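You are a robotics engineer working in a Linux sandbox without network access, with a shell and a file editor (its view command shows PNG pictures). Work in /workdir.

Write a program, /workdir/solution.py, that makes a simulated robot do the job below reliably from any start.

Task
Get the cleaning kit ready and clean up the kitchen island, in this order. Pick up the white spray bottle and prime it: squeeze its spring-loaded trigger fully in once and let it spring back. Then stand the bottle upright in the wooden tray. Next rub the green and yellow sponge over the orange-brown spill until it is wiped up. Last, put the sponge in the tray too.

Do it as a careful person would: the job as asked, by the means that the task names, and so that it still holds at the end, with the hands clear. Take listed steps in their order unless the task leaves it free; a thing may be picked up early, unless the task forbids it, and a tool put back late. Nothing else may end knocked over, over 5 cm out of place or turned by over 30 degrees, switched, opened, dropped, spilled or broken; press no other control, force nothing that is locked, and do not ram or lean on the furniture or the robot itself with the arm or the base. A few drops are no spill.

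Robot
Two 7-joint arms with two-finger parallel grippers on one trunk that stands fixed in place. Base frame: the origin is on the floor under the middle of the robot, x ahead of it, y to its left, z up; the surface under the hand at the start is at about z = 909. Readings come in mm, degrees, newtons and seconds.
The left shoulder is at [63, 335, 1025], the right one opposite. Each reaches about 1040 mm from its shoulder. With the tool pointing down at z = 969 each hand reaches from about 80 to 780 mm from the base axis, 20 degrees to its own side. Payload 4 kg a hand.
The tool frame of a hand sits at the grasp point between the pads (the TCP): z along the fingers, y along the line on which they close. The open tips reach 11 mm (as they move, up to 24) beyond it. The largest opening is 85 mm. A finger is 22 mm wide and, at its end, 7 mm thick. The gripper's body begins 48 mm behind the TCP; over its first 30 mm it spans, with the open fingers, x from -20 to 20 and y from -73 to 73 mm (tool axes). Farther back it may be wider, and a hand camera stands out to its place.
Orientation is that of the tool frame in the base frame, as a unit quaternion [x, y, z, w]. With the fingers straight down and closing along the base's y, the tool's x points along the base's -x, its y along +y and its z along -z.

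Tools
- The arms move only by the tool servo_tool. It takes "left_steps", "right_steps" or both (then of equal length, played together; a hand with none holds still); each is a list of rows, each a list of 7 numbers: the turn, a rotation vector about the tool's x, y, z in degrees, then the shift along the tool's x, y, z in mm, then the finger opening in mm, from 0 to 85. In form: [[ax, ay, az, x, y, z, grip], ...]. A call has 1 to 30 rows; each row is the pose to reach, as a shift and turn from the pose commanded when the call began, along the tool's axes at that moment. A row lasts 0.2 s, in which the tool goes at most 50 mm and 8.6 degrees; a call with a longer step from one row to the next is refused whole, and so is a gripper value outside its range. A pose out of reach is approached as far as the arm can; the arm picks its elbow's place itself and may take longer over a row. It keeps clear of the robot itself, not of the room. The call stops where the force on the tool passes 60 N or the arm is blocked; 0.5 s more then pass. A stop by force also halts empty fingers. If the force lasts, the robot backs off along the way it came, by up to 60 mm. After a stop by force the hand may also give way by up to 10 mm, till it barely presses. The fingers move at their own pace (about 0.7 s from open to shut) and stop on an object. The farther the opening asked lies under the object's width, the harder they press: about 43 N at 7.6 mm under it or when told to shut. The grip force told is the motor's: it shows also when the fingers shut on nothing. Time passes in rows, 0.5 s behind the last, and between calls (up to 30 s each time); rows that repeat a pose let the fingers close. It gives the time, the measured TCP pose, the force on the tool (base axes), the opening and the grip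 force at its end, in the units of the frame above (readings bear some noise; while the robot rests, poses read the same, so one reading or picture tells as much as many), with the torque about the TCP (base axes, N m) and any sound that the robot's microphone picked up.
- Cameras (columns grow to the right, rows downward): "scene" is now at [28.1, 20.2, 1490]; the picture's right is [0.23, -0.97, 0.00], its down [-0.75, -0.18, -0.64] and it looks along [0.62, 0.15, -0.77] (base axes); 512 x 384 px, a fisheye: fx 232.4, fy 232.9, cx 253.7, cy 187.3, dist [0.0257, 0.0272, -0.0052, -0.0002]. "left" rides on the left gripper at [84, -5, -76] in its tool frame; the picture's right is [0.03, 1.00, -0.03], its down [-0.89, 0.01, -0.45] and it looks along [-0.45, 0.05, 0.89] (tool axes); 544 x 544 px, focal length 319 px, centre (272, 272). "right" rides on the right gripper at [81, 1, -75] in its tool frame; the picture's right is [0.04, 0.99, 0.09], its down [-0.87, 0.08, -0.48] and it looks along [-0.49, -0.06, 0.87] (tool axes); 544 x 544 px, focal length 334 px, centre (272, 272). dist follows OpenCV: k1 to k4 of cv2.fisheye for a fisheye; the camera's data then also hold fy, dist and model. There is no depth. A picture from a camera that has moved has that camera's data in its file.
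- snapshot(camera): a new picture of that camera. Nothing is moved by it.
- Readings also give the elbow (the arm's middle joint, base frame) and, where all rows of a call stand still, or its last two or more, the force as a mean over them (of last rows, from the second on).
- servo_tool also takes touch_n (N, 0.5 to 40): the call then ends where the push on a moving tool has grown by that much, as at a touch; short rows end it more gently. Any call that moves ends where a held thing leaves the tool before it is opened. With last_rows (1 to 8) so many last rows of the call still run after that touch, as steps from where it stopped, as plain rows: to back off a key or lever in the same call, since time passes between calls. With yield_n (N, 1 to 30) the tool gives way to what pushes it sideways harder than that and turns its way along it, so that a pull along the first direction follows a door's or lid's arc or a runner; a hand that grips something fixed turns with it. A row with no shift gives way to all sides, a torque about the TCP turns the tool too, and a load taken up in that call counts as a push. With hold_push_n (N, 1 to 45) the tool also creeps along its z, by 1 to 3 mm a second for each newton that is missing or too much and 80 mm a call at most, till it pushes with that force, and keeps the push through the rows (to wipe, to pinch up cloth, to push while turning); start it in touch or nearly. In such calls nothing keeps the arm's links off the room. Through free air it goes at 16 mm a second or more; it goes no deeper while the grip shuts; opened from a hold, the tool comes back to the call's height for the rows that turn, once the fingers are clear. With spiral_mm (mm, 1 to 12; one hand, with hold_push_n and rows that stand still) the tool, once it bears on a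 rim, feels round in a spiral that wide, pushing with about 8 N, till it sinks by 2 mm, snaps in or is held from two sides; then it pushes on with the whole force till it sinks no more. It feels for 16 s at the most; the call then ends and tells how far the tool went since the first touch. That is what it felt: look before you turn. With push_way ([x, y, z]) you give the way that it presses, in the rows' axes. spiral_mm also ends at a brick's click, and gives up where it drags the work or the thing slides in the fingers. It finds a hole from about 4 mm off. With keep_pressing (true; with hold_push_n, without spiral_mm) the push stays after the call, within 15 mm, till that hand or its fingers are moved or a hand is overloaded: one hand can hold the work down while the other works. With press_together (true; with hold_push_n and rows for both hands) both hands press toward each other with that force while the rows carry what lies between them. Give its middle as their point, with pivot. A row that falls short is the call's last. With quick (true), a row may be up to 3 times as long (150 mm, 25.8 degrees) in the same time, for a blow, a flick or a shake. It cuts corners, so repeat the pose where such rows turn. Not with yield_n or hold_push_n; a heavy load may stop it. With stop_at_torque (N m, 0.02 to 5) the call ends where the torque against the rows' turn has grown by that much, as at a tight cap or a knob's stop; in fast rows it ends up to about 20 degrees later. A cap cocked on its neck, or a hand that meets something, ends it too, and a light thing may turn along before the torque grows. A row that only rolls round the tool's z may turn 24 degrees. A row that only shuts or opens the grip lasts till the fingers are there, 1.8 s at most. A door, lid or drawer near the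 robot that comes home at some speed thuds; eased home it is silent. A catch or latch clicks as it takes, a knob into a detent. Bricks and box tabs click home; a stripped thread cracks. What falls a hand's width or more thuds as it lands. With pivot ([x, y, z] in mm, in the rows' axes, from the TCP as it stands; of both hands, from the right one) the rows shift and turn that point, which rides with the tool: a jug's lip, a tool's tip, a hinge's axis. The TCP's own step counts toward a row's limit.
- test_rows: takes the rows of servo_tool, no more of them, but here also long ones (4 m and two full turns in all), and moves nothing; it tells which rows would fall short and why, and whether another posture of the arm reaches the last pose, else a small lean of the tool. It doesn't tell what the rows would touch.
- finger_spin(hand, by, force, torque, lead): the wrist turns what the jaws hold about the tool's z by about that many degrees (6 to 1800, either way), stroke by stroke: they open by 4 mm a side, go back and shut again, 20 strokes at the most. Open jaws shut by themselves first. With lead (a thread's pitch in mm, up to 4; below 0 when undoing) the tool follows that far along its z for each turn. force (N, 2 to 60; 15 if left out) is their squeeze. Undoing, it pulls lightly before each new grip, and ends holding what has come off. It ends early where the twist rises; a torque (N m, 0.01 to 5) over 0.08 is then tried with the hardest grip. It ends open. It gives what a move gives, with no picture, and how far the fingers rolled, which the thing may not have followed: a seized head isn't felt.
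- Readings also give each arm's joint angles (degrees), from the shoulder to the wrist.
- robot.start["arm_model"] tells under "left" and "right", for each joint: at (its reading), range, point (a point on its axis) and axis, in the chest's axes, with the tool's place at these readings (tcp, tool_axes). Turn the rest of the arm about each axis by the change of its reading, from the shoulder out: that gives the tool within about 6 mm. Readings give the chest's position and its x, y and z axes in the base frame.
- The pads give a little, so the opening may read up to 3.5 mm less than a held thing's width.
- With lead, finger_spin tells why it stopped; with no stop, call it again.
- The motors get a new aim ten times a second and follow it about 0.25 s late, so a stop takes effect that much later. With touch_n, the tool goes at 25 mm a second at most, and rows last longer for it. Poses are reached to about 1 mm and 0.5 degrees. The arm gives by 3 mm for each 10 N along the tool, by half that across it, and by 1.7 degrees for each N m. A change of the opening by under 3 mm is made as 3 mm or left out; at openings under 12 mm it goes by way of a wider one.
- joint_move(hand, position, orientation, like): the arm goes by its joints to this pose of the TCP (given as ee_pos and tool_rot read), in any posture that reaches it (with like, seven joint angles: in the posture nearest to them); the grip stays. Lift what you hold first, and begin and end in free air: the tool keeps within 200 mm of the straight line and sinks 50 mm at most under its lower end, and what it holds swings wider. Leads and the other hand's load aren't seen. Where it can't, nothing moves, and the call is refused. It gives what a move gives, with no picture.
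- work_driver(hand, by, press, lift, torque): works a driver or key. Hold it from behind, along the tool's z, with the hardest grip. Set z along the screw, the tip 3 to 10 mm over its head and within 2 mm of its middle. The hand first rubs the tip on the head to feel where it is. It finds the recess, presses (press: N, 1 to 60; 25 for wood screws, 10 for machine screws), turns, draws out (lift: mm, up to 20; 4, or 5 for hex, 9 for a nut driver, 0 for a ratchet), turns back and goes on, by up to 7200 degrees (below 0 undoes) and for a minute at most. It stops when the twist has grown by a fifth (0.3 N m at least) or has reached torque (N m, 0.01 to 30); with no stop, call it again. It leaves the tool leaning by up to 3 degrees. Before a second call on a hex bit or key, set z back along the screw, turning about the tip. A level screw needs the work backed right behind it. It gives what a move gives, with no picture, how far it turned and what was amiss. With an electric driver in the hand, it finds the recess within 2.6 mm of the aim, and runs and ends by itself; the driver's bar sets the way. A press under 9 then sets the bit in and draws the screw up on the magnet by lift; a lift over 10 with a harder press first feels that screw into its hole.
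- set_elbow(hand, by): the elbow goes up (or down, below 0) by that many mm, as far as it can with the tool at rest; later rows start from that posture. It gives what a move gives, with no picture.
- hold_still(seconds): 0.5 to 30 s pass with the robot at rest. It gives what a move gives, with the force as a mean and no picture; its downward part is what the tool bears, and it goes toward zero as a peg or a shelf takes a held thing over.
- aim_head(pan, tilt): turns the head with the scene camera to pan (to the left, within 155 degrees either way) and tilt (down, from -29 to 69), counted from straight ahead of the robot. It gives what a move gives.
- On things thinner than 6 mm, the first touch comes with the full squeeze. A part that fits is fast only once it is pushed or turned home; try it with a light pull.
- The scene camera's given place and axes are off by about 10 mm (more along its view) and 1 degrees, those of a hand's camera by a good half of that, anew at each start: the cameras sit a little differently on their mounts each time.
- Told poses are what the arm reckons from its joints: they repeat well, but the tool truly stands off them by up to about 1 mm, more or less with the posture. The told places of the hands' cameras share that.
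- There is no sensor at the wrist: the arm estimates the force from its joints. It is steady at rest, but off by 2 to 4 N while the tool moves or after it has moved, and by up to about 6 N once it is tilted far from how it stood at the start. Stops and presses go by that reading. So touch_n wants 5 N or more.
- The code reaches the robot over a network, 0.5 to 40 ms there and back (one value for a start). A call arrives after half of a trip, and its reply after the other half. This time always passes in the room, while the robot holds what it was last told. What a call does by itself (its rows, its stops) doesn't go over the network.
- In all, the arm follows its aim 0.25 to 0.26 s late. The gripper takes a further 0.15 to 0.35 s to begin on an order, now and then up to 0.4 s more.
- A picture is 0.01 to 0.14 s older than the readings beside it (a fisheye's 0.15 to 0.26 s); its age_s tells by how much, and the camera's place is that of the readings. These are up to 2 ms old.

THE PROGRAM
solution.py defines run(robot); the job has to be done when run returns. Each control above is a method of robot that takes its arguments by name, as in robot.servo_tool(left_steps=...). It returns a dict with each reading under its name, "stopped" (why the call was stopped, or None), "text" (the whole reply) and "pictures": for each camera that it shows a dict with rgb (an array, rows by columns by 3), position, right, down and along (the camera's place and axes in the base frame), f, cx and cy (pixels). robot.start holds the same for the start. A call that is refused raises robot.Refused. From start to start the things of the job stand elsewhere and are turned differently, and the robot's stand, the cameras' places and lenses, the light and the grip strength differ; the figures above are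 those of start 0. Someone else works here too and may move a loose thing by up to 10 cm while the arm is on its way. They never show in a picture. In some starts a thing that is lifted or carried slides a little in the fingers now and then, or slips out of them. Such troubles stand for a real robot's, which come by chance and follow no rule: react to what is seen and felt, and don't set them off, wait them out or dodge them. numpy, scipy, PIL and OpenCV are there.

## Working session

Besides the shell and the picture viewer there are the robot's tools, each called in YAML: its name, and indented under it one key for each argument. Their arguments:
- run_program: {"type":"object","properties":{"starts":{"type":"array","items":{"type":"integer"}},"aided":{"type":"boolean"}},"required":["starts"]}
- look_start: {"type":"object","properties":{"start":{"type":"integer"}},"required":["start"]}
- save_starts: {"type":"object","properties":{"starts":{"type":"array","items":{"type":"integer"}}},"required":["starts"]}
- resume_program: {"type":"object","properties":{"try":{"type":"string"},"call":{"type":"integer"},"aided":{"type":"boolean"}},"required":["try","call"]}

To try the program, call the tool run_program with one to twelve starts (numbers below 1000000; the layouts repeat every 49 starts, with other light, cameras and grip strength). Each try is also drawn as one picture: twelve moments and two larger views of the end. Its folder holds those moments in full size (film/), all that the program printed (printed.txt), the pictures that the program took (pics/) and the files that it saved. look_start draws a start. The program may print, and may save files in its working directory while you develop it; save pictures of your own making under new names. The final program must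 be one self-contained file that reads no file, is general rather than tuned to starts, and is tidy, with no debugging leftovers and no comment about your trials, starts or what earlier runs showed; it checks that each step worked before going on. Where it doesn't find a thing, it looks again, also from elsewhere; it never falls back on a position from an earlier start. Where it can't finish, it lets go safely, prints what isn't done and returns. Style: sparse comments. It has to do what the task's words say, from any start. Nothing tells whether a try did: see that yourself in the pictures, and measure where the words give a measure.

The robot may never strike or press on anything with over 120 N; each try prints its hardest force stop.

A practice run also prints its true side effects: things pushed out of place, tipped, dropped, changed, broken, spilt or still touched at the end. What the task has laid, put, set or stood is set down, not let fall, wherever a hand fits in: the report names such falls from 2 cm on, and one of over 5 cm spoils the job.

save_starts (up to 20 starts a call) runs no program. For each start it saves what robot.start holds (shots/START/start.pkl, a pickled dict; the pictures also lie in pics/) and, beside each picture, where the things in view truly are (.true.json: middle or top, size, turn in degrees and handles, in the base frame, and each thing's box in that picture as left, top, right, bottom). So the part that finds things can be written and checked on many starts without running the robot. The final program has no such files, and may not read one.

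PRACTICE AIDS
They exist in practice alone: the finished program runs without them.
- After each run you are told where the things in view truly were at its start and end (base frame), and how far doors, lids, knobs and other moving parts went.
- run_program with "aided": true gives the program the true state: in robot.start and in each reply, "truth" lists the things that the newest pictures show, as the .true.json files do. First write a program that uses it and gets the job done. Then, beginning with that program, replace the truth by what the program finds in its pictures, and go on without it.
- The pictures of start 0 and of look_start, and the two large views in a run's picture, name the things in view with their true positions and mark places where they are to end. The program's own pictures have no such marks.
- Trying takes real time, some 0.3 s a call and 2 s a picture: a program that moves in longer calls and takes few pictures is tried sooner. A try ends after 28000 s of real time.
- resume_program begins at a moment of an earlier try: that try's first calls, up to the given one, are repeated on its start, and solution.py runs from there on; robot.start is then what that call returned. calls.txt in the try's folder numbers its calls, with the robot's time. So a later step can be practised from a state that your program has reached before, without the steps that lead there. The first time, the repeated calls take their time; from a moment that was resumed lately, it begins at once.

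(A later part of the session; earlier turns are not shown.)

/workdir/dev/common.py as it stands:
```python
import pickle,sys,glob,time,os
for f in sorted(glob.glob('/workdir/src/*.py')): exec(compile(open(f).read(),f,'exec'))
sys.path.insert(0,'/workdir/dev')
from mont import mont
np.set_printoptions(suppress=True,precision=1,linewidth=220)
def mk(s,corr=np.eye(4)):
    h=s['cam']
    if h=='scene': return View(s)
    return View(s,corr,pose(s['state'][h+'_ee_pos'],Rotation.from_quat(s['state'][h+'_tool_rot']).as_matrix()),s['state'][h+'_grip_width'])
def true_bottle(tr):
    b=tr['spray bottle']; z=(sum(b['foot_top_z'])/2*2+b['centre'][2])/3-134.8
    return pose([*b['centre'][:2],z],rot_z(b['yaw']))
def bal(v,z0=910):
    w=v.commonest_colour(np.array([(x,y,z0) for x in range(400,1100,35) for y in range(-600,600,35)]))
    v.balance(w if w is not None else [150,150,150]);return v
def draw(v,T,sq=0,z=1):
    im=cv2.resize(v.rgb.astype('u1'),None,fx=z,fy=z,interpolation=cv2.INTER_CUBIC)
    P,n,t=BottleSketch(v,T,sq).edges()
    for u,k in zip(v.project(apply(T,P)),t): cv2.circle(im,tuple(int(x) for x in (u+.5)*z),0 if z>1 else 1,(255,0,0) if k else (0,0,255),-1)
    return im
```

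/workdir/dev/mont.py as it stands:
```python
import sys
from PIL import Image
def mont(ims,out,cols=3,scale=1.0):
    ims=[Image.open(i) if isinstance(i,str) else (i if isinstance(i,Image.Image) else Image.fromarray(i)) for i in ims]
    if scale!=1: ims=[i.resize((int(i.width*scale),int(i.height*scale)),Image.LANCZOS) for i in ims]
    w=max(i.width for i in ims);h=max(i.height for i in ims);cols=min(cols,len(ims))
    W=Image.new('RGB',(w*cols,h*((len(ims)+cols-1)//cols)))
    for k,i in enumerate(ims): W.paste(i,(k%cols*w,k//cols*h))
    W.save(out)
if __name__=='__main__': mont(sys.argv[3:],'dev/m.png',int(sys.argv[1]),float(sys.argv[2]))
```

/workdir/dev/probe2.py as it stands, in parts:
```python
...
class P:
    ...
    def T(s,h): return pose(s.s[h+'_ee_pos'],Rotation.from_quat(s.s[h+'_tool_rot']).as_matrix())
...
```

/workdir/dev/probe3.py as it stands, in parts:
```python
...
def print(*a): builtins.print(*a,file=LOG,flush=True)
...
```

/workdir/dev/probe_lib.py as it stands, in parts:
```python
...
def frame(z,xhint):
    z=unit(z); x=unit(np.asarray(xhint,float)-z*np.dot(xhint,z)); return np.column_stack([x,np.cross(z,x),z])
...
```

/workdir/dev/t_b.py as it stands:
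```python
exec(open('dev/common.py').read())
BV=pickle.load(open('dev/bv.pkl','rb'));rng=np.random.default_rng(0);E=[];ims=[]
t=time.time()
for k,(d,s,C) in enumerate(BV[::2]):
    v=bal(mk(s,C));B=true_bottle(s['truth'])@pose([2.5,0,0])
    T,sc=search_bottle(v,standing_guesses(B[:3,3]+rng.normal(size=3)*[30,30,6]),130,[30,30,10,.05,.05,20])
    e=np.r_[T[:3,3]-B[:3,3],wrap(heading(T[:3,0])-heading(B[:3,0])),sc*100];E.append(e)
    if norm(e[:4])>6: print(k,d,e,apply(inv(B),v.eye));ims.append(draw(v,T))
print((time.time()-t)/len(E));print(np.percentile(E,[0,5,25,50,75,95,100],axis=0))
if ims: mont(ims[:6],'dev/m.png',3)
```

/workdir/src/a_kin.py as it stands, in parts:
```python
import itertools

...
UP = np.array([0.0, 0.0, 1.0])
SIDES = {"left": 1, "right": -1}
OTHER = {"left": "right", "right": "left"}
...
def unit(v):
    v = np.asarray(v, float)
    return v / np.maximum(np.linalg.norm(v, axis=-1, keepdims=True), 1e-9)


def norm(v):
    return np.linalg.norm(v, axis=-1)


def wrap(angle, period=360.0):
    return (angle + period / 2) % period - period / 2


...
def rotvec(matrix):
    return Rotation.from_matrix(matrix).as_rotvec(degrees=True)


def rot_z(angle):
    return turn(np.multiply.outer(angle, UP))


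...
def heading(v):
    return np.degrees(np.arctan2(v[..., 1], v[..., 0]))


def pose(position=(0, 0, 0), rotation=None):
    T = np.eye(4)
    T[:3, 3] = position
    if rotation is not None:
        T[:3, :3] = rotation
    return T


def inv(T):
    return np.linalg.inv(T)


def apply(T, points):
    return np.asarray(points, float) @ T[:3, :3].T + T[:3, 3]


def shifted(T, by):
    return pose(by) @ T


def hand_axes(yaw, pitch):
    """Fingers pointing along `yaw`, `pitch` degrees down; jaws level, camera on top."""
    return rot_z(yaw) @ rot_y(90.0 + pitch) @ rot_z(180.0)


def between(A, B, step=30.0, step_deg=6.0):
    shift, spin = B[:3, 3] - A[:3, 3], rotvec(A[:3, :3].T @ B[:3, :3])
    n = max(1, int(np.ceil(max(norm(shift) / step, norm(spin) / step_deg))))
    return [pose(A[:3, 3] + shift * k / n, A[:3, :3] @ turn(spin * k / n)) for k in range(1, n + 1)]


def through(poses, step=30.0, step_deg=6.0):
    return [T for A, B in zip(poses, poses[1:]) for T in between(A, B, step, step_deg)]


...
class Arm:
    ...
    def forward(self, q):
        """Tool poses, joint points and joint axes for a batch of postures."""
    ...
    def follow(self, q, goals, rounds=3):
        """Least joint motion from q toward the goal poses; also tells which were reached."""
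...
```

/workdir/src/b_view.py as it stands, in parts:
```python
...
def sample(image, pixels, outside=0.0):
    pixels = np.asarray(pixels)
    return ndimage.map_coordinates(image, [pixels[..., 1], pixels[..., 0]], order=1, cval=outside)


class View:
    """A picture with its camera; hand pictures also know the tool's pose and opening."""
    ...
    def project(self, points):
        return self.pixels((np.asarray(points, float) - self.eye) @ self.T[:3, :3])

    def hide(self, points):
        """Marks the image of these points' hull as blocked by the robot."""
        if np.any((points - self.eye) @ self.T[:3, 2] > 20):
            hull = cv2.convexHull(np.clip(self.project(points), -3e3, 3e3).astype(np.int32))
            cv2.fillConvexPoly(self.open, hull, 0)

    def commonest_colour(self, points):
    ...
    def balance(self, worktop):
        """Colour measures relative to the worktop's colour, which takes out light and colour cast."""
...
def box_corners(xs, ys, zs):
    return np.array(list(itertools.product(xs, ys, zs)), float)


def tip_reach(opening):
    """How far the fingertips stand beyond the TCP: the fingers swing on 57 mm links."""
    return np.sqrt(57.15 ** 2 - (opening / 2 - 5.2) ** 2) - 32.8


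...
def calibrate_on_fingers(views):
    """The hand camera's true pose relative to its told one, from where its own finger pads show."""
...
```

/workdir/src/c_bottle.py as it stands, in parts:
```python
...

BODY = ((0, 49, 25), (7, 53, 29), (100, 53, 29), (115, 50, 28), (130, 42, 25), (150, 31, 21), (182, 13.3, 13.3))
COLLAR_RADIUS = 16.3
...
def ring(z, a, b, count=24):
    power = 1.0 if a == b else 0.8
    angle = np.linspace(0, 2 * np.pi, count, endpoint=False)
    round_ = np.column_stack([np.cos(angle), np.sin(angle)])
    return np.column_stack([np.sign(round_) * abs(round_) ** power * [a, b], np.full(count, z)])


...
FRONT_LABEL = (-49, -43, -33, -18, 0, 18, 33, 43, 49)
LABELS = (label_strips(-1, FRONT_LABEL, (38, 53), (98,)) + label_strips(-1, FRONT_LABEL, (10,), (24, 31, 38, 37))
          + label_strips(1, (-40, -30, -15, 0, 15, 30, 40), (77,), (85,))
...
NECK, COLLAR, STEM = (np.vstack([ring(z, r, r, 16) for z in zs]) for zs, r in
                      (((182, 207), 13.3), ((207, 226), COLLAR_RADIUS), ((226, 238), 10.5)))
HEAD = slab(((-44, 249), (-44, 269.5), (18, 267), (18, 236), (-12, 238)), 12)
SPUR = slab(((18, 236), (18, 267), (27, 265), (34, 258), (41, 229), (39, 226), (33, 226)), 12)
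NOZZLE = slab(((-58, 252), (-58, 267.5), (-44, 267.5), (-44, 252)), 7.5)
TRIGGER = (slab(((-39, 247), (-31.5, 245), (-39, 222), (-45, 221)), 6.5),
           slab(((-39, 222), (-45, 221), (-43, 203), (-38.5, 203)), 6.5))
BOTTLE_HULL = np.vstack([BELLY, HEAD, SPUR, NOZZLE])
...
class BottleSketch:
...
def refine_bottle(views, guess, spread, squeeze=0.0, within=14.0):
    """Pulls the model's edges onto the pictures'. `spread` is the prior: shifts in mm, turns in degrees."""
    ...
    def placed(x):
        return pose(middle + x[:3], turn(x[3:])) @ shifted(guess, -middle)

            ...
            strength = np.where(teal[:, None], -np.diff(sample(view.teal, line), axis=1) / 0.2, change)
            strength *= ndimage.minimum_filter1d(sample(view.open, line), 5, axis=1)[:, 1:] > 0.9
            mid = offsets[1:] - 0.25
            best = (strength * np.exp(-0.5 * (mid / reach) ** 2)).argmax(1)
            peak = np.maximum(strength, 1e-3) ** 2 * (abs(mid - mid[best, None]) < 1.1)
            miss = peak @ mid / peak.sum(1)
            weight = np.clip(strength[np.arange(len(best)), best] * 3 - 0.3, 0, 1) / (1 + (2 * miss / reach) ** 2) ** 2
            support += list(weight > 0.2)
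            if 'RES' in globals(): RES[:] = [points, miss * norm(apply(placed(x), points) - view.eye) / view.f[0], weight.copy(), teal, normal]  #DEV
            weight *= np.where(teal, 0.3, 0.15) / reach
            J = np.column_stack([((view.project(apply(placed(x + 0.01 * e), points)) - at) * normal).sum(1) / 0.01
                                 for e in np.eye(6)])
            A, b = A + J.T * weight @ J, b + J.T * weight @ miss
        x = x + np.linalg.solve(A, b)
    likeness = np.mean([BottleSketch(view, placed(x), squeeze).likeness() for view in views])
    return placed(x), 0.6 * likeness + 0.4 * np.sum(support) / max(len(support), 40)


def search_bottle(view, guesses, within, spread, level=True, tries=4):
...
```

```bash
cd /workdir && python3 - <<'E'
s=open('src/c_bottle.py').read()
s=s.replace("((0, 49, 25), (7, 53, 29), (100, 53, 29), (115, 50, 28), (130, 42, 25), (150, 31, 21), (182, 13.3, 13.3))","((0, 51, 27), (7, 53, 29), (99, 53, 29), (114, 49, 27), (130, 40.5, 24), (160, 25, 19), (182, 13.5, 13.5))")
s=s.replace("(((182, 207), 13.3), ((207, 226), COLLAR_RADIUS), ((226, 238), 10.5))","(((182, 207), 13.5), ((207, 225), COLLAR_RADIUS), ((225, 238), 10.5))")
s=s.replace("(-44, 269.5), (18, 267), (18, 236), (-12, 238)), 12)","(-44, 268.5), (18, 266), (18, 236), (-12, 238)), 11.5)")
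s=s.replace("((18, 236), (18, 267), (27, 265), (34, 258), (41, 229), (39, 226), (33, 226)), 12)","((18, 236), (18, 266), (26, 264), (33, 257), (40, 229), (38, 226), (33, 226)), 11.5)")
s=s.replace("((-58, 252), (-58, 267.5), (-44, 267.5), (-44, 252)), 7.5)","((-58, 251.5), (-58, 266), (-44, 266), (-44, 251.5)), 7.2)")
s=s.replace("(-43, 203), (-38.5, 203)","(-43, 201.5), (-38.5, 201.5)").replace("(38, 53), (98,))","(38, 53), (97.5,))").replace("(10,), (24","(12,), (24").replace("(85,)","(84.5,)").replace("(77,)","(77.5,)")
s=s.replace("            if 'RES' in globals(): RES[:] = [points, miss * norm(apply(placed(x), points) - view.eye) / view.f[0], weight.copy(), teal, normal]  #DEV\n","")
open('src/c_bottle.py','w').write(s)
E
python3 dev/t_b.py
cat > src/d_flat.py <<'E'


# ---------------------------------------------------------------- things that lie on the worktop

SPONGE = np.array([90.0, 60.0, 31.0])
TRAY_FLOOR, TRAY_WALL, TRAY_TOP = 9.0, 36.0, 55.0


class Patch:
    """A level rectangle: its pose (x along the long side) and its size."""

    def __init__(self, T, size):
        self.T, self.size, self.centre = T, np.array(size, float), T[:3, 3]

    @classmethod
    def around(cls, points):
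        centre, size, angle = cv2.minAreaRect(points[:, :2].astype(np.float32))
        return cls(pose([*centre, points[0, 2]], rot_z(angle + 90.0 * (size[1] > size[0]))), sorted(size)[::-1])

    def outside(self, points):
        """Level distance to the outline, negative inside."""
        over = abs(apply(inv(self.T), points)[..., :2]) - self.size / 2
        return norm(np.maximum(over, 0)) + np.minimum(over.max(-1), 0)

    def grid(self, step):
        xs, ys = (np.arange(-(s // 2 // step), s // 2 // step + 1) * step for s in self.size)
        return apply(self.T, box_corners(xs, ys, (0,)))


class Plan:
    """A view redrawn from straight above, on a grid that lies on the worktop."""

    def __init__(self, view, centre, half, cell):
        self.view, self.cell = view, cell
        x, y = np.meshgrid(*(np.arange(-h, h, cell) for h in np.broadcast_to(half, 2)), indexing="ij")
        self.points = np.dstack([x, y, 0 * x]) + centre

    def draw(self, image, height=0.0):
        at = self.view.project(self.points + height * UP).astype(np.float32)
        return cv2.remap(np.float32(image) * self.view.open, at, None, cv2.INTER_LINEAR)

    def blobs(self, mask, thinnest):
        n = int(thinnest / self.cell) | 1
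        mask = cv2.morphologyEx(np.uint8(mask), cv2.MORPH_OPEN, cv2.getStructuringElement(cv2.MORPH_ELLIPSE, (n, n)))
        labels, _ = ndimage.label(mask)
        return [labels == k + 1 for k in np.argsort(-np.bincount(labels.ravel())[1:])[:8]]

    def footprint(self, colour, heights, thinnest):
        """Outline of an upright-sided thing: the ground whose verticals show its colour at all these heights."""
        solid = np.all([ndimage.binary_fill_holes(self.draw(colour, h) > 0.5) for h in heights], 0)
        seen = np.all([self.draw(1.0, h) > 0.5 for h in heights], 0)
        seen = ndimage.binary_erosion(seen, iterations=2)
        return [Patch.around(self.points[blob]) for blob in self.blobs(solid, thinnest) if seen[blob].mean() > 0.99]


def find_worktop(plan):
    view = plan.view
    plain = (abs(view.red) < 0.07) & (abs(view.blue) < 0.09) & (view.light > -0.25) & (view.light < 0.2)
    blobs = plan.blobs(plan.draw(plain) > 0.5, 110)
    if not blobs:
        return None
    return Patch.around(plan.points[blobs[0]])


def find_tray(plan, worktop):
    view = plan.view
    warmth = cv2.GaussianBlur(view.red - view.blue, (0, 0), 0.8) * (view.red > 0.08)
    on_top = worktop.outside(plan.points) < 15
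    cores = plan.blobs((plan.draw(warmth) > 0.25) & on_top, 130)
    for core in cores:
        typical = np.median(plan.draw(warmth)[core])
        for share in (0.55, 0.7, 0.8):
            wood = [ndimage.binary_fill_holes(plan.draw(warmth, h) > share * typical) for h in (2, TRAY_WALL)]
            for blob in plan.blobs(wood[0] & wood[1] & on_top, 20)[:1]:
                tray = Patch.around(plan.points[blob])
                filled = blob.sum() * plan.cell ** 2 / tray.size.prod()
                if 330 < tray.size[0] < 520 and 210 < tray.size[1] < 360 and filled > 0.85:
                    return tray
    return None


def sponge_colours(view):
    green = (view.red < -0.2) & (view.blue < -0.1) & (view.blue < 0.3 * view.red) & (view.light > -1.6)
    yellow = (view.blue < -0.3) & (view.red < -0.25 * view.blue) & (view.light > -1.3)
    return green, yellow


def find_sponge(plan, worktop):
    green, yellow = sponge_colours(plan.view)
    either = cv2.morphologyEx(np.uint8(green | yellow), cv2.MORPH_CLOSE, np.ones((3, 3)))
    slack = 12 if plan.view.dist is None else 32
    for colour, heights in ((green, (24, 30)), (either, (3, 30))):
        for patch in plan.footprint(colour, heights, 12):
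            if abs(patch.size - SPONGE[:2]).max() < slack and worktop.outside(patch.centre) < 0:
                return Patch(patch.T, SPONGE[:2])
    return None


def find_spill(plan, allowed, faintest=0.14, thinnest=12):
    """Points of the worktop that are stained orange-brown."""
    view = plan.view
    warmth = cv2.GaussianBlur(view.red - view.blue, (0, 0), 1.0)
    stain = (warmth > faintest) & (view.red > 0.18 * warmth) & (view.light > -0.6)
    rim = ~ndimage.binary_erosion(allowed, iterations=2)
    blobs = [b for b in plan.blobs((plan.draw(stain) > 0.5) & allowed, thinnest) if rim[b].mean() < 0.15]
    return [plan.points[b] for b in blobs]
E
cat > dev/t_f.py <<'E'
exec(open('dev/common.py').read())
CAL=pickle.load(open('dev/cal6.pkl','rb'))
def err(p,c,yaw): return None if p is None else np.r_[p.centre[:2]-c[:2],wrap(heading(p.T[:3,0])-yaw,180),p.size].round().astype(int)
H=[];HS=[]
for d in sorted(glob.glob('runs/006_*')):
    A=pickle.load(open(d+'/shots.pkl','rb'));tr=A[-1]['truth'];B=true_bottle(tr)@pose([2.5,0,0]);z0=B[2,3]
    c=np.array(tr['sponge']['corners']);e=c[1:3]-c[:2];sy=heading(e[norm(e[:,:2]).argmax()])
    t=time.time();v=bal(mk(A[0]));pl=Plan(v,[800,0,910],(700,1300),4)
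    W=find_worktop(pl);T=find_tray(pl,W);S=find_sponge(pl,W)
    sp=find_spill(pl,(W.outside(pl.points)<-20)&(T.outside(pl.points)>60))
    print(d[9:],W.size.round(),'T',err(T,tr['serving tray']['top'],tr['serving tray']['yaw']),tr['serving tray']['size'],'S',err(S,tr['sponge']['centre'],sy),[(p.mean(0)[:2].round(),len(p)*16) for p in sp])
    for s in A[2:]:
        v=bal(mk(s,CAL[d,s['cam']]))
        T2=find_tray(Plan(v,[*T.centre[:2],z0],400,3),W)
        if T2: H.append(err(T2,tr['serving tray']['top'],tr['serving tray']['yaw'])-[0,0,0,*tr['serving tray']['size']])
        S2=find_sponge(Plan(v,[*tr['sponge']['centre'][:2],z0],200,1.5),W)
        if S2: HS.append(err(S2,tr['sponge']['centre'],sy))
print(len(H),np.percentile(H,[0,10,50,90,100],axis=0).T);print(len(HS),np.percentile(HS,[0,10,50,90,100],axis=0).T[:3])
E
python3 dev/t_f.py
```

```text
58 runs/006_start46 [ 3.7  2.5 -4.   0.6 76. ] [-200.3 -282.8  462.9]
0.6681299862796313
[[-2.9 -4.6 -4.  -1.2 60.8]
 [-1.8 -2.4 -2.2 -0.7 75. ]
 [-1.1 -1.3 -0.6 -0.4 83.8]
 [-0.1 -0.5 -0.1 -0.  88. ]
 [ 0.5 -0.   0.4  0.4 90.2]
 [ 2.5  1.5  0.8  0.7 93.9]
 [ 3.7  2.5  1.9  1.4 96.8]]
start1 [1776.  996.] T [  9  -3   0 453 268] [417.0, 247.0] S [ 4 -4  1 90 60] [(array([ 637., -302.]), 6192), (array([ 500., -249.]), 496)]
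start17 [1797. 1008.] T [ -1   0   1 458 273] [414.0, 244.0] S [ 3 -3  1 90 60] [(array([ 464., -250.]), 7600), (array([582., -65.]), 928)]
start21 [1702.  945.] T [-24 -13   1 460 257] [411.0, 251.0] S [-34 -11  -1  90  60] [(array([ 668., -272.]), 6880)]
start22 [1780.  982.] T [ -9  -1   0 453 292] [411.0, 264.0] S [-4 -6  2 90 60] [(array([ 658., -286.]), 6704), (array([721., -98.]), 688)]
start28 [1831. 1116.] T [ 16  19   0 470 273] [408.0, 240.0] S [ 3  1  1 90 60] [(array([ 642., -308.]), 6864), (array([ 467., -109.]), 832)]
start29 [1749. 1019.] T [ -6  -7   0 400 258] [368.0, 240.0] S [-2  0 -1 90 60] [(array([ 415., -308.]), 6240), (array([160., 568.]), 176), (array([156., 472.]), 80)]
start35 [1836. 1029.] T [ 18   0   0 445 296] [393.0, 263.0] S [ 5 -2 -1 90 60] [(array([ 456., -268.]), 7648)]
start4 [1836. 1040.] T [ 48  48   2 478 270] [389.0, 236.0] S [16 17 -2 90 60] [(array([ 649., -203.]), 7440)]
start40 [1816. 1010.] T [ 17  17  -1 455 264] [403.0, 243.0] S [ 5  0  0 90 60] [(array([ 497., -367.]), 6192)]
start46 [1797.  984.] T [  1  11   0 422 252] [381.0, 230.0] S [ 4  1  0 90 60] [(array([ 601., -313.]), 6992)]
start7 [1795.  982.] T [ -3   4  -2 414 267] [373.0, 240.0] S [-10   4  -2  90  60] [(array([ 623., -312.]), 6608), (array([575., -10.]), 720)]
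start9 [1753. 1033.] T [ -1 -15  -1 394 272] [369.0, 256.0] S [ 5 -4 -1 90 60] [(array([ 436., -309.]), 5872), (array([ 159., -741.]), 1328), (array([149., 374.]), 576), (array([146., 487.]), 416), (array([ 162., -800.]), 192), (array([136., 518.]), 128)]
103 [[-43.   -6.    0.    6.   24. ]
 [-28.   -4.    0.    7.8  24. ]
 [ -2.    0.    0.    0.    1. ]
 [-50.   32.4  41.   47.8  79. ]
 [  8.   25.   29.   33.   45. ]]
93 [[-5. -3. -1.  1.  5.]
 [-9. -3.  0.  1.  4.]
 [-1. -1.  0.  0.  1.]]
```

```bash
cd /workdir && sed -i 's/^import itertools$/import itertools\nfrom dataclasses import dataclass, replace/' src/a_kin.py && cat > src/e_world.py <<'E'


# ---------------------------------------------------------------- what is where, and where the arms may go

def box_distance(points, low, high):
    over = np.maximum(np.subtract(low, points), points - np.array(high))
    return norm(np.maximum(over, 0)) + np.minimum(over.max(-1), 0)


BOTTLE_BOXES = (((-53, -29, 0), (53, 29, 120)), ((-44, -25, 120), (44, 25, 150)), ((-30, -20, 150), (30, 20, 178)),
                ((-16, -16, 178), (16, 16, 240)), ((-58, -12, 226), (41, 12, 270)), ((-45, -7, 201), (-31, 7, 250)))
WRIST_BALLS = [(0, 0, z, 56) for z in (-310, -265, -220, -178)] + [(56, y, -158, 32) for y in (-25, 25)]
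PALM_BALLS = [(0, 0, -130, 44), (0, 0, -100, 42), (84, 0, -90, 32), (60, 0, -115, 25)]
LOAD_BALLS = {"bottle": np.array([(-25, 0, 32, 34), (25, 0, 32, 34), (-25, 0, 85, 34), (25, 0, 85, 34),
                                  (0, 0, 145, 36), (-15, 0, 205, 32), (-35, 0, 250, 28), (20, 0, 245, 26)]),
              "sponge": np.array([(-22, 0, 15, 36), (22, 0, 15, 36)])}


@dataclass
class World:
    arms: dict
    joints: dict
    openings: dict
    level: float
    worktop: Patch = None
    tray: Patch = None
    bottle: np.ndarray = None
    sponge: np.ndarray = None
    spill: np.ndarray = None
    holder: str = None
    held: str = None
    grasp: np.ndarray = None  # the holder's tool pose in the held thing's frame

    def posed(self, side, q, **changes):
        return replace(self, joints={**self.joints, side: q}, **changes)

    def balls(self, side, q, loaded=True):
        """Spheres that cover the arm; the first eight are the fingers."""
        T, points, _ = self.arms[side].forward(q)
        y, tip = self.openings[side] / 2, tip_reach(self.openings[side])
        finger = ((y + 3, tip - 10, 14), (y + 7, tip - 30, 17), (y + 12, tip - 54, 24), (40, -72, 28))
        local = np.array([(0, s * y, z, r) for y, z, r in finger for s in (1, -1)] + PALM_BALLS + WRIST_BALLS, float)
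        if loaded and self.holder == side:
            load = LOAD_BALLS[self.held]
            local = np.vstack([local, np.column_stack([apply(inv(self.grasp), load[:, :3]), load[:, 3]])])
        hand = np.einsum("nij,sj->nsi", T[:, :3, :3], local[:, :3]) + T[:, None, :3, 3]
        share = np.linspace(0, 1, 7)[None, 1:, None]
        links = [points[:, a, None] * (1 - share) + points[:, a + 2, None] * share for a in (1, 3)]
        return np.concatenate([hand] + links, 1), np.r_[local[:, 3], np.full(12, 62.0)]

    def clearance(self, side, q, near=None):
        """Least gap round the arm in each posture. The fingers may close in on the thing named by `near`."""
        centres, radii = self.balls(side, q, loaded=near is None)
        gaps = {"worktop": centres[..., 2] - self.level + 4,
                "trunk": box_distance(centres, (-60, -70, 0), (70, 70, 1600))}
        others, sizes = self.balls(OTHER[side], self.joints[OTHER[side]], loaded=False)
        gaps["arm"] = (norm(centres[:, :, None] - others) - sizes).min(-1)
        if self.tray is not None:
            out, up = self.tray.outside(centres), centres[..., 2] - self.level
            at_end = abs(apply(inv(self.tray.T), centres)[..., 0]) > self.tray.size[0] / 2 - 20 - radii
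            wall = np.hypot(np.maximum(abs(out + 7) - 9, 0), np.maximum(up - np.where(at_end, TRAY_TOP, 42), 0))
            gaps["tray"] = wall
        if self.bottle is not None:
            local = apply(inv(self.bottle), centres)
            gaps["bottle"] = np.min([box_distance(local, *box) for box in BOTTLE_BOXES], 0)
        if self.sponge is not None:
            gaps["sponge"] = box_distance(apply(inv(self.sponge), centres), SPONGE * (-0.5, -0.5, 0),
                                          SPONGE * (0.5, 0.5, 1))
        if self.holder == side:
            gaps.pop(self.held, None)
        if near in gaps:
            gaps[near][:, :10] = np.inf
        return (np.min(list(gaps.values()), 0) - radii).min(1)

    def strain(self, side, q):
        """How awkward postures are: near joint limits, stretched, or with the wrist straight."""
        return (np.maximum(35 - self.arms[side].slack(q), 0) * 3 + np.maximum(25 - abs(q[..., 5]), 0) * 3
                + abs(q[..., 4]) * 0.1 + abs(q[..., 6]) * 0.1 + abs(q[..., 2]) * 0.4)

    def options(self, side, goals, near=None, gap=0.0, swivels=(0,)):
        """Free postures for the goal poses, the index of each one's goal, and its strain."""
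        q, index = self.arms[side].postures(np.array(goals), swivels)
        if len(q):
            free = np.concatenate([self.clearance(side, q[k:k + 500], near) for k in range(0, len(q), 500)]) > gap
            q, index = q[free], index[free]
        return q, index, self.strain(side, q)

    def rehearse(self, side, q, poses, near=None):
        """The posture after straight moves through the poses, or None where the arm can't follow."""
        arm, path = self.arms[side], [np.atleast_2d(q)]
        for goal in through(poses, 35, 7):
            q, reached = arm.follow(path[-1], goal, 2)
            if not reached[0] or arm.slack(q)[0] < 5 or q[0, 3] < 14 or abs(q - path[-1]).max() > 30:
                return None
            path.append(q)
        return q[0] if self.clearance(side, np.vstack(path[1:]), near).min() > 0 else None

    def route(self, side, goal):
        """Postures that lead to `goal` by straight, collision-free joint moves."""
        arm, start = self.arms[side], self.joints[side]
        raised = [np.r_[q[0], q[1] - lean, q[2], q[3] - fold, q[4:]] for q in (start, goal, (start + goal) / 2)
                  for lean, fold in ((10, 0), (22, 0), (20, -15), (15, 20), (38, 0), (40, -25), (30, 35))]
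        tall = [np.r_[a[0], -12, 0, 65, b[4:]] for a in (start, goal) for b in (start, goal)]
        nodes = np.vstack([start, goal, np.clip(raised + tall, arm.low + 8, arm.high - 8)])
        room = self.clearance(side, nodes)
        keep = (room > 25) | (np.arange(len(nodes)) < 2)
        nodes, room = nodes[keep], room[keep]

        def free(a, b):
            far = abs(nodes[b] - nodes[a]).max()
            share = np.linspace(0, 1, int(far / 2.5) + 3)
            wanted = np.minimum(np.minimum(room[a] + 0.5 * far * share, room[b] + 0.5 * far * (1 - share)) - 3, 22)
            return np.all(self.clearance(side, nodes[a] + np.outer(share, nodes[b] - nodes[a])) > wanted)

        cost = abs(nodes[:, None] - nodes).max(-1) + 25
        queue, settled = [(0.0, 0.0, [0])], set()
        while queue:
            _, spent, way = queue.pop(queue.index(min(queue)))
            last = way[-1]
            if last in settled or (len(way) > 1 and not free(way[-2], last)):
                continue
            if last == 1:
                return nodes[way]
            settled.add(last)
            queue += [(spent + cost[last, k] + cost[k, 1] * (k != 1), spent + cost[last, k], way + [k])
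                      for k in range(len(nodes)) if k not in settled]
        return None

    def bare_spots(self, radius, ignore):
        """Places on the open worktop with that much room round them."""
        spots = self.worktop.grid(45)
        spots[:, 2] = self.level
        room = np.minimum(-self.worktop.outside(spots) - 50, self.tray.outside(spots))
        for name, outline in (("bottle", LOAD_BALLS["bottle"]), ("sponge", LOAD_BALLS["sponge"])):
            if name != ignore and getattr(self, name) is not None:
                points = apply(getattr(self, name), outline[:, :3])
                room = np.minimum(room, norm((spots[:, None] - points)[..., :2]).min(1) - 36)
        if self.spill is not None and len(self.spill):
            room = np.minimum(room, norm((spots[:, None] - self.spill[::10])[..., :2]).min(1))
        return spots[(room > radius) & (norm(spots[:, :2]) < 1000)]

    def tray_spots(self, margin):
        spots = self.tray.grid(18)
        spots[:, 2] = self.level + TRAY_FLOOR
        return spots[self.tray.outside(spots) < -margin]

    def ground(self, point):
        in_tray = self.tray is not None and self.tray.outside(point) < -10
        return self.level + TRAY_FLOOR * in_tray
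E
cat > src/f_rig.py <<'E'


# ---------------------------------------------------------------- moving the robot

class Trouble(Exception):
    """A step didn't work out; the job looks again and goes on from what it finds."""


class Rig:
    PARKED = np.array([-70.0, -10, 0, 80, 0, 75, 0])

    def __init__(self, robot):
        self.robot, self.state = robot, {}
        start = robot.start
        arms = {side: Arm(side, start["arm_model"][side], np.array(start["chest position"])) for side in SIDES}
        self.world = World(arms, {}, {}, NOMINAL_LEVEL)
        self.take_in(start)
        self.grip = {side: 85.0 for side in SIDES}
        self.mount = {side: inv(self.tool(side)) @ View(start["pictures"][side]).T for side in SIDES}

    def take_in(self, reply):
        self.state.update(reply)
        world = self.world
        for side in SIDES:
            world.joints[side] = np.array(self.state[side + "_joint angles"], float)
            world.openings[side] = float(self.state[side + "_grip_width"])
        if world.holder:
            setattr(world, world.held, self.tool(world.holder) @ inv(world.grasp))
        return reply

    def call(self, control, **arguments):
        reply = self.take_in(getattr(self.robot, control)(**arguments))
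        dev_call(self, control, arguments, reply)  #DEV
        return reply

    def tool(self, side):
        return pose(self.state[side + "_ee_pos"], Rotation.from_quat(self.state[side + "_tool_rot"]).as_matrix())

    def play(self, side, poses, grips=None, **settings):
        """One servo row for each pose; gives the reason if the call was stopped."""
        grips = [self.grip[side]] * len(poses) if grips is None else grips
        self.grip[side] = float(grips[-1])
        for k in range(0, len(poses), 30):
            steps = [inv(self.tool(side)) @ T for T in poses[k:k + 30]]
            rows = [[*map(float, [*rotvec(S[:3, :3]), *S[:3, 3], g])] for S, g in zip(steps, grips[k:])]
            reply = self.call("servo_tool", **{side + "_steps": rows}, **settings)
            if reply["stopped"]:
                return reply["stopped"]
        return None

    def glide(self, side, *goals, step=30.0):
        stopped = self.play(side, through([self.tool(side), *goals], step, min(step / 4.5, 7)))
        miss = inv(self.tool(side)) @ goals[-1]
        if stopped or norm(miss[:3, 3]) > 7 or norm(rotvec(miss[:3, :3])) > 4:
            raise Trouble(f"the {side} hand fell short: {stopped}")

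    def jaws(self, side, opening):
        self.play(side, [self.tool(side)] * 2, [opening] * 2)
        return self.world.openings[side]

    def swing(self, side, q, goal=None):
        arm, start = self.world.arms[side], self.world.joints[side]
        poses = arm.forward(np.linspace(start, q, 15))[0]
        way = poses[:, :3, 3]
        bow = norm(way - np.linspace(way[0], way[-1], 15)).max()
        if bow > 160 or way[:, 2].min() < min(way[0, 2], way[-1, 2]) - 35:
            self.swing(side, (start + q) / 2)
            return self.swing(side, q, goal)
        goal = poses[-1] if goal is None else goal
        reply = self.call("joint_move", hand=side, position=goal[:3, 3].tolist(), like=list(map(float, q)),
                          orientation=Rotation.from_matrix(goal[:3, :3]).as_quat().tolist())
        if reply["stopped"]:
            raise Trouble(f"the {side} arm was stopped: {reply['stopped']}")

    def travel(self, side, q, goal=None):
        if goal is None and abs(q - self.world.joints[side]).max() < 6:
            return
        way = self.world.route(side, q)
        if way is None:
            raise Trouble(f"no free way for the {side} arm")
        for via in way[1:-1]:
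            self.swing(side, via)
        self.swing(side, q, goal)

    def park(self, side):
        self.travel(side, self.PARKED)
E
cat > src/g_plan.py <<'E'


# ---------------------------------------------------------------- choosing grasps and places

CARRY_HEIGHT = 80.0


def backed(T, by, up=0.0):
    return shifted(T @ pose((0, 0, -by)), up * UP)


def tilt(T):
    return np.degrees(np.arccos(np.clip(T[2, 2], -1, 1)))


def placements(spots, yaws):
    T = np.tile(np.eye(4), (len(spots), len(yaws), 1, 1))
    T[..., :3, :3], T[..., :3, 3] = rot_z(np.asarray(yaws, float)), np.asarray(spots)[:, None]
    return T.reshape(-1, 4, 4)


def least(count, index, cost):
    best = np.full(count, np.inf)
    np.minimum.at(best, index, cost)
    return best


def ranked(cost, limit):
    return [k for k in np.argsort(cost)[:limit] if np.isfinite(cost[k])]


@dataclass
class Grasp:
    """A way to take a thing; the poses are the tool's, in the thing's frame."""
    T: np.ndarray
    approach: list
    opening: float
    widths: tuple
    cost: float


def body_grasps():
    grasps = []
    for yaw, height, cost in ((180.0, 80, 0), (0.0, 62, 60)):
        for pitch in (14.0, 24.0):
            T = pose(rot_z(yaw) @ [-10, 0, height], hand_axes(yaw, pitch))
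            grasps.append(Grasp(T, [backed(T, 115, 85), backed(T, 70)], 85, (48, 64), cost + 2 * pitch))
    return grasps


def neck_grasps(pitches=(4.0, 14.0)):
    """From any side on which the trigger isn't in a finger's way."""
    grasps = []
    for yaw in (0, *range(70, 291, 10)):
        for pitch in pitches:
            T = pose(rot_z(float(yaw)) @ [-8, 0, 189], hand_axes(float(yaw), pitch))
            grasps.append(Grasp(T, [backed(T, 125, 10), backed(T, 55 if yaw else 75, -3), backed(T, 0, -3)], 56,
                                (20, 40), 2 * pitch + 40 * (abs(yaw - 180) > 85)))
    return grasps


def trigger_pinch(yaw, x=-14.5):
    """One pad before the trigger, the other behind the collar and under the head's spur."""
    return pose(rot_z(yaw) @ [-6, 0, 0] + [x, 0, 209], hand_axes(yaw, 0.0))


def sponge_grasps():
    grasps = []
    for yaw in (0.0, 180.0):
        for pitch in (90.0, 78.0, 66.0, 56.0, 46.0):
            axes = hand_axes(yaw, pitch)
            T = pose([0, 0, 10 + 8 * axes[2, 0]] - tip_reach(45) * axes[:, 2] + 10 * axes[:, 2] * [1, 1, 0], axes)
            grasps.append(Grasp(T, [backed(T, 60, 70), shifted(T, 38 * UP)], 85, (25, 66), (90 - pitch) ** 2 / 10))
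    return grasps


def ways_to_take(world, name, grasps, sides=SIDES):
    """Yields side, grasp, the posture at the thing and the posture to begin from, easiest first."""
    thing, found = getattr(world, name), []
    for side in sides:
        alone = world.posed(OTHER[side], Rig.PARKED)
        q, index, strain = alone.options(side, [thing @ g.T for g in grasps], name, swivels=(0, 25, -20))
        found += [(s + grasps[k].cost, side, grasps[k], posture) for posture, k, s in zip(q, index, strain)]
    for _, side, grasp, q in sorted(found, key=lambda item: item[0]):
        alone = world.posed(OTHER[side], Rig.PARKED)
        begin = alone.rehearse(side, q, [thing @ T for T in [grasp.T] + grasp.approach[::-1]], name)
        if begin is not None and alone.clearance(side, begin)[0] > 8:
            yield side, grasp, q, begin


def holding(world, name, side, grasp, q):
    return world.posed(OTHER[side], Rig.PARKED).posed(side, q, holder=side, held=name, grasp=grasp.T)


def aloft(world, T, height=CARRY_HEIGHT):
    return shifted(T, (world.level + height - apply(T, BOTTLE_HULL)[:, 2].min()) * UP)


def carry_path(world, goal):
    """Tool poses that lift the held bottle, take it over `goal` and stand it upright on the way."""
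    tools = between(world.bottle @ world.grasp, goal @ world.grasp, 120, 20)
    bottles = [world.bottle] + [T @ inv(world.grasp) for T in tools]
    return [aloft(world, T) @ world.grasp for T in bottles]


def carried(world, goal):
    """The world once the held bottle hangs over `goal`, or None if the arm can't take it there."""
    side, path = world.holder, carry_path(world, goal)
    q = world.rehearse(side, world.joints[side], [world.bottle @ world.grasp, path[0]], "bottle")
    q = q if q is None else world.rehearse(side, q, path)
    return None if q is None else world.posed(side, q, bottle=aloft(world, goal))


def withdrawal(T):
    return [backed(T, 75), backed(T, 115, 60)]


def first_to_stand_on(world, goals, cost):
    """The cheapest goal pose at which the holder can stand the bottle down and draw back."""
    side = world.holder
    _, index, strain = world.options(side, goals @ world.grasp, "bottle")
    spin = abs(wrap(heading((goals @ world.grasp)[:, :3, 1]) - heading((world.bottle @ world.grasp)[:3, 1])))
    cost = cost + least(len(goals), index, strain) + 0.3 * spin
    for _ in range(14):
        for k in ranked(cost, 1):
            after, tool = carried(world, goals[k]), goals[k] @ world.grasp
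            path = after and [after.bottle @ world.grasp, tool] + withdrawal(tool)
            if after and after.rehearse(side, after.joints[side], path, "bottle") is not None:
                return goals[k], cost[k]
            cost[(norm(goals[:, :3, 3] - goals[k, :3, 3]) < 70) & (goals[:, :3, 0] @ goals[k, :3, 0] > 0.95)] = np.inf
    return None, np.inf


def bottle_place_in_tray(world):
    """Well inside the walls, and leaving the part nearest to the wiping hand free for the sponge."""
    goals = placements(world.tray_spots(75), np.arange(0, 360, 15))
    foot = np.einsum("nij,pj->npi", goals[:, :3, :3], ring(*BODY[1], 12)) + goals[:, None, :3, 3]
    margin = -world.tray.outside(foot).max(1)
    spots = world.tray_spots(75)
    for_sponge = spots[norm(spots - world.arms["right"].shoulder * [1, 0.5, 1]).argmin()]
    apart = norm(goals[:, :3, 3] - for_sponge)
    fit = (margin > 36) & (apart > 110)
    cost = 3 * np.maximum(62 - margin, 0) + 1.2 * np.maximum(230 - apart, 0)
    return first_to_stand_on(world, goals[fit], cost[fit])[0]


def priming_place(world):
    """Where to hold the bottle so that the other hand gets at the trigger: the bottle's pose and the pinch's side."""
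    holder, helper = world.holder, OTHER[world.holder]
    facing = np.arange(-15, 106, 15) * -SIDES[holder] - heading(world.grasp[:3, 2])
    goals = placements(world.bare_spots(60, "bottle") + CARRY_HEIGHT * UP, facing)
    pinch_yaw = float(np.round(heading(world.grasp[:3, 2]) / 180) * 180 + 90 * SIDES[holder])
    pinch = trigger_pinch(pinch_yaw)
    cost = 0.12 * norm(goals[:, :3, 3] - world.bottle[:3, 3]) + 0.05 * norm(goals[:, :3, 3] - world.tray.centre)
    cost += 0.4 * abs(wrap(heading(goals[:, :3, 0]) - heading(world.bottle[:3, 0])))
    for side, tool in ((holder, world.grasp), (helper, pinch), (helper, backed(pinch, 120))):
        q, index = world.arms[side].postures(goals @ tool)
        cost += least(len(goals), index, world.strain(side, q))
    for k in ranked(cost, 90)[::3]:
        after = carried(world, goals[k])
        if after and pinch_posture(after, pinch_yaw) is not None:
            return after, pinch_yaw
    return None, None


def pinch_posture(world, pinch_yaw):
    helper, pinch = OTHER[world.holder], world.bottle @ trigger_pinch(pinch_yaw)
    postures, _, strain = world.options(helper, [pinch], "bottle", swivels=(0, 25))
    for q in postures[np.argsort(strain)]:
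        begin = world.rehearse(helper, q, [pinch, backed(pinch, 120, 15)], "bottle")
        if begin is not None:
            return begin
    return None


def handy_place(world, holder):
    """Where to stand the held bottle so that `holder` can take it by its body."""
    grasp = body_grasps()[0]
    goals = placements(world.bare_spots(95, "bottle"), np.arange(0, 360, 15))
    off_line = abs(wrap(heading(-goals[:, :3, 0]) + 40 * SIDES[holder]))
    cost = 0.3 * norm(goals[:, :2, 3] - (650, 0)) + 0.1 * norm(goals[:, :3, 3] - world.bottle[:3, 3]) + 0.8 * off_line
    goals, cost = goals[np.argsort(cost)[:1500]], np.sort(cost)[:1500]
    later = replace(world, holder=None, bottle=None).posed(OTHER[holder], Rig.PARKED)
    extra = 0
    for T in (grasp.T, grasp.approach[0]):
        _, index, strain = later.options(holder, goals @ T, gap=5)
        extra = extra + least(len(goals), index, strain)
    return first_to_stand_on(world, goals, cost + np.minimum(extra, 400))


def tray_hand(world):
    return min(SIDES, key=lambda side: norm(world.tray.centre - world.arms[side].shoulder))


def plan_bottle(world, primed):
    """How to take the bottle next, and whether that grasp serves all the way to the tray."""
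    upright = tilt(world.bottle) < 10
    direct = (body_grasps() if upright else []) + (neck_grasps() if primed else [])
    for side, grasp, q, begin in itertools.islice(ways_to_take(world, "bottle", direct), 8):
        after = holding(world, "bottle", side, grasp, q)
        after = after if primed else priming_place(after)[0]
        if after and bottle_place_in_tray(after) is not None:
            return side, grasp, begin, True
    plans = []
    for count, (side, grasp, q, begin) in enumerate(ways_to_take(world, "bottle", neck_grasps())):
        if any(side == p[1] and abs(begin - p[3]).max() < 25 for p in plans):
            continue
        cost = handy_place(holding(world, "bottle", side, grasp, q), tray_hand(world))[1]
        plans.append((cost + grasp.cost + world.strain(side, q), side, grasp, begin))
        if len(plans) >= (8 if min(p[0] for p in plans) < 500 else 20):
            break
    if not plans or not np.isfinite(min(p[0] for p in plans)):
        raise Trouble("no way to take the bottle")
    return *min(plans, key=lambda p: p[0])[1:], False


def wipe_strokes(sponge, stain):
    """Sponge poses that rub to and fro over the stained points, lane by lane."""
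    local = apply(inv(sponge), stain)[:, :2]
    low, high = local.min(0), local.max(0)
    middle, half = (low + high) / 2, (high - low) / 2
    side = max(half[0] - 22, 8)
    lanes = np.linspace(-side, side, int(np.ceil(2 * side / 30)) + 1)
    stops = [(x, way * (half[1] + 18)) for x in lanes for way in (-1, 1, -1)]
    return [sponge @ pose((*(middle + stop), 0)) for stop in stops]


def wiping_pose(world):
    """The held sponge's pose on the spill, the posture over its first stroke, and the strain of it."""
    side = world.holder
    goals = placements([[*world.spill.mean(0)[:2], world.level]], np.arange(0, 360, 15))
    postures, index, strain = world.options(side, goals @ world.grasp, "sponge")
    for k in ranked(strain + 0.15 * abs(postures - world.joints[side]).max(1), 16):
        tools = [T @ world.grasp for T in [goals[index[k]]] + wipe_strokes(goals[index[k]], world.spill)[::-1]]
        begin = world.rehearse(side, postures[k], tools + [shifted(tools[-1], 70 * UP)], "sponge")
        if begin is not None:
            return goals[index[k]], begin, strain[k]
    return None, None, np.inf


def first_to_lay_on(world, goals, cost):
    """The cheapest goal pose at which the holder can lay the sponge down, the posture over it, and the cost."""
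    side = world.holder
    world = replace(world, openings={**world.openings, side: 78.0})
    postures, index, strain = world.options(side, goals @ world.grasp, "sponge", gap=3)
    cost = cost[index] + strain + 0.1 * abs(postures - world.joints[side]).max(1)
    if world.bottle is not None and len(postures):
        centres, radii = world.balls(side, postures)
        gap = (box_distance(apply(inv(world.bottle), centres), (-55, -29, 0), (55, 29, 270)) - radii).min(1)
        cost += 4 * np.maximum(50 - gap, 0)
    for k in ranked(cost, 30):
        tool = goals[index[k]] @ world.grasp
        begin = world.rehearse(side, postures[k], [tool, shifted(tool, 95 * UP)], "sponge")
        if begin is not None:
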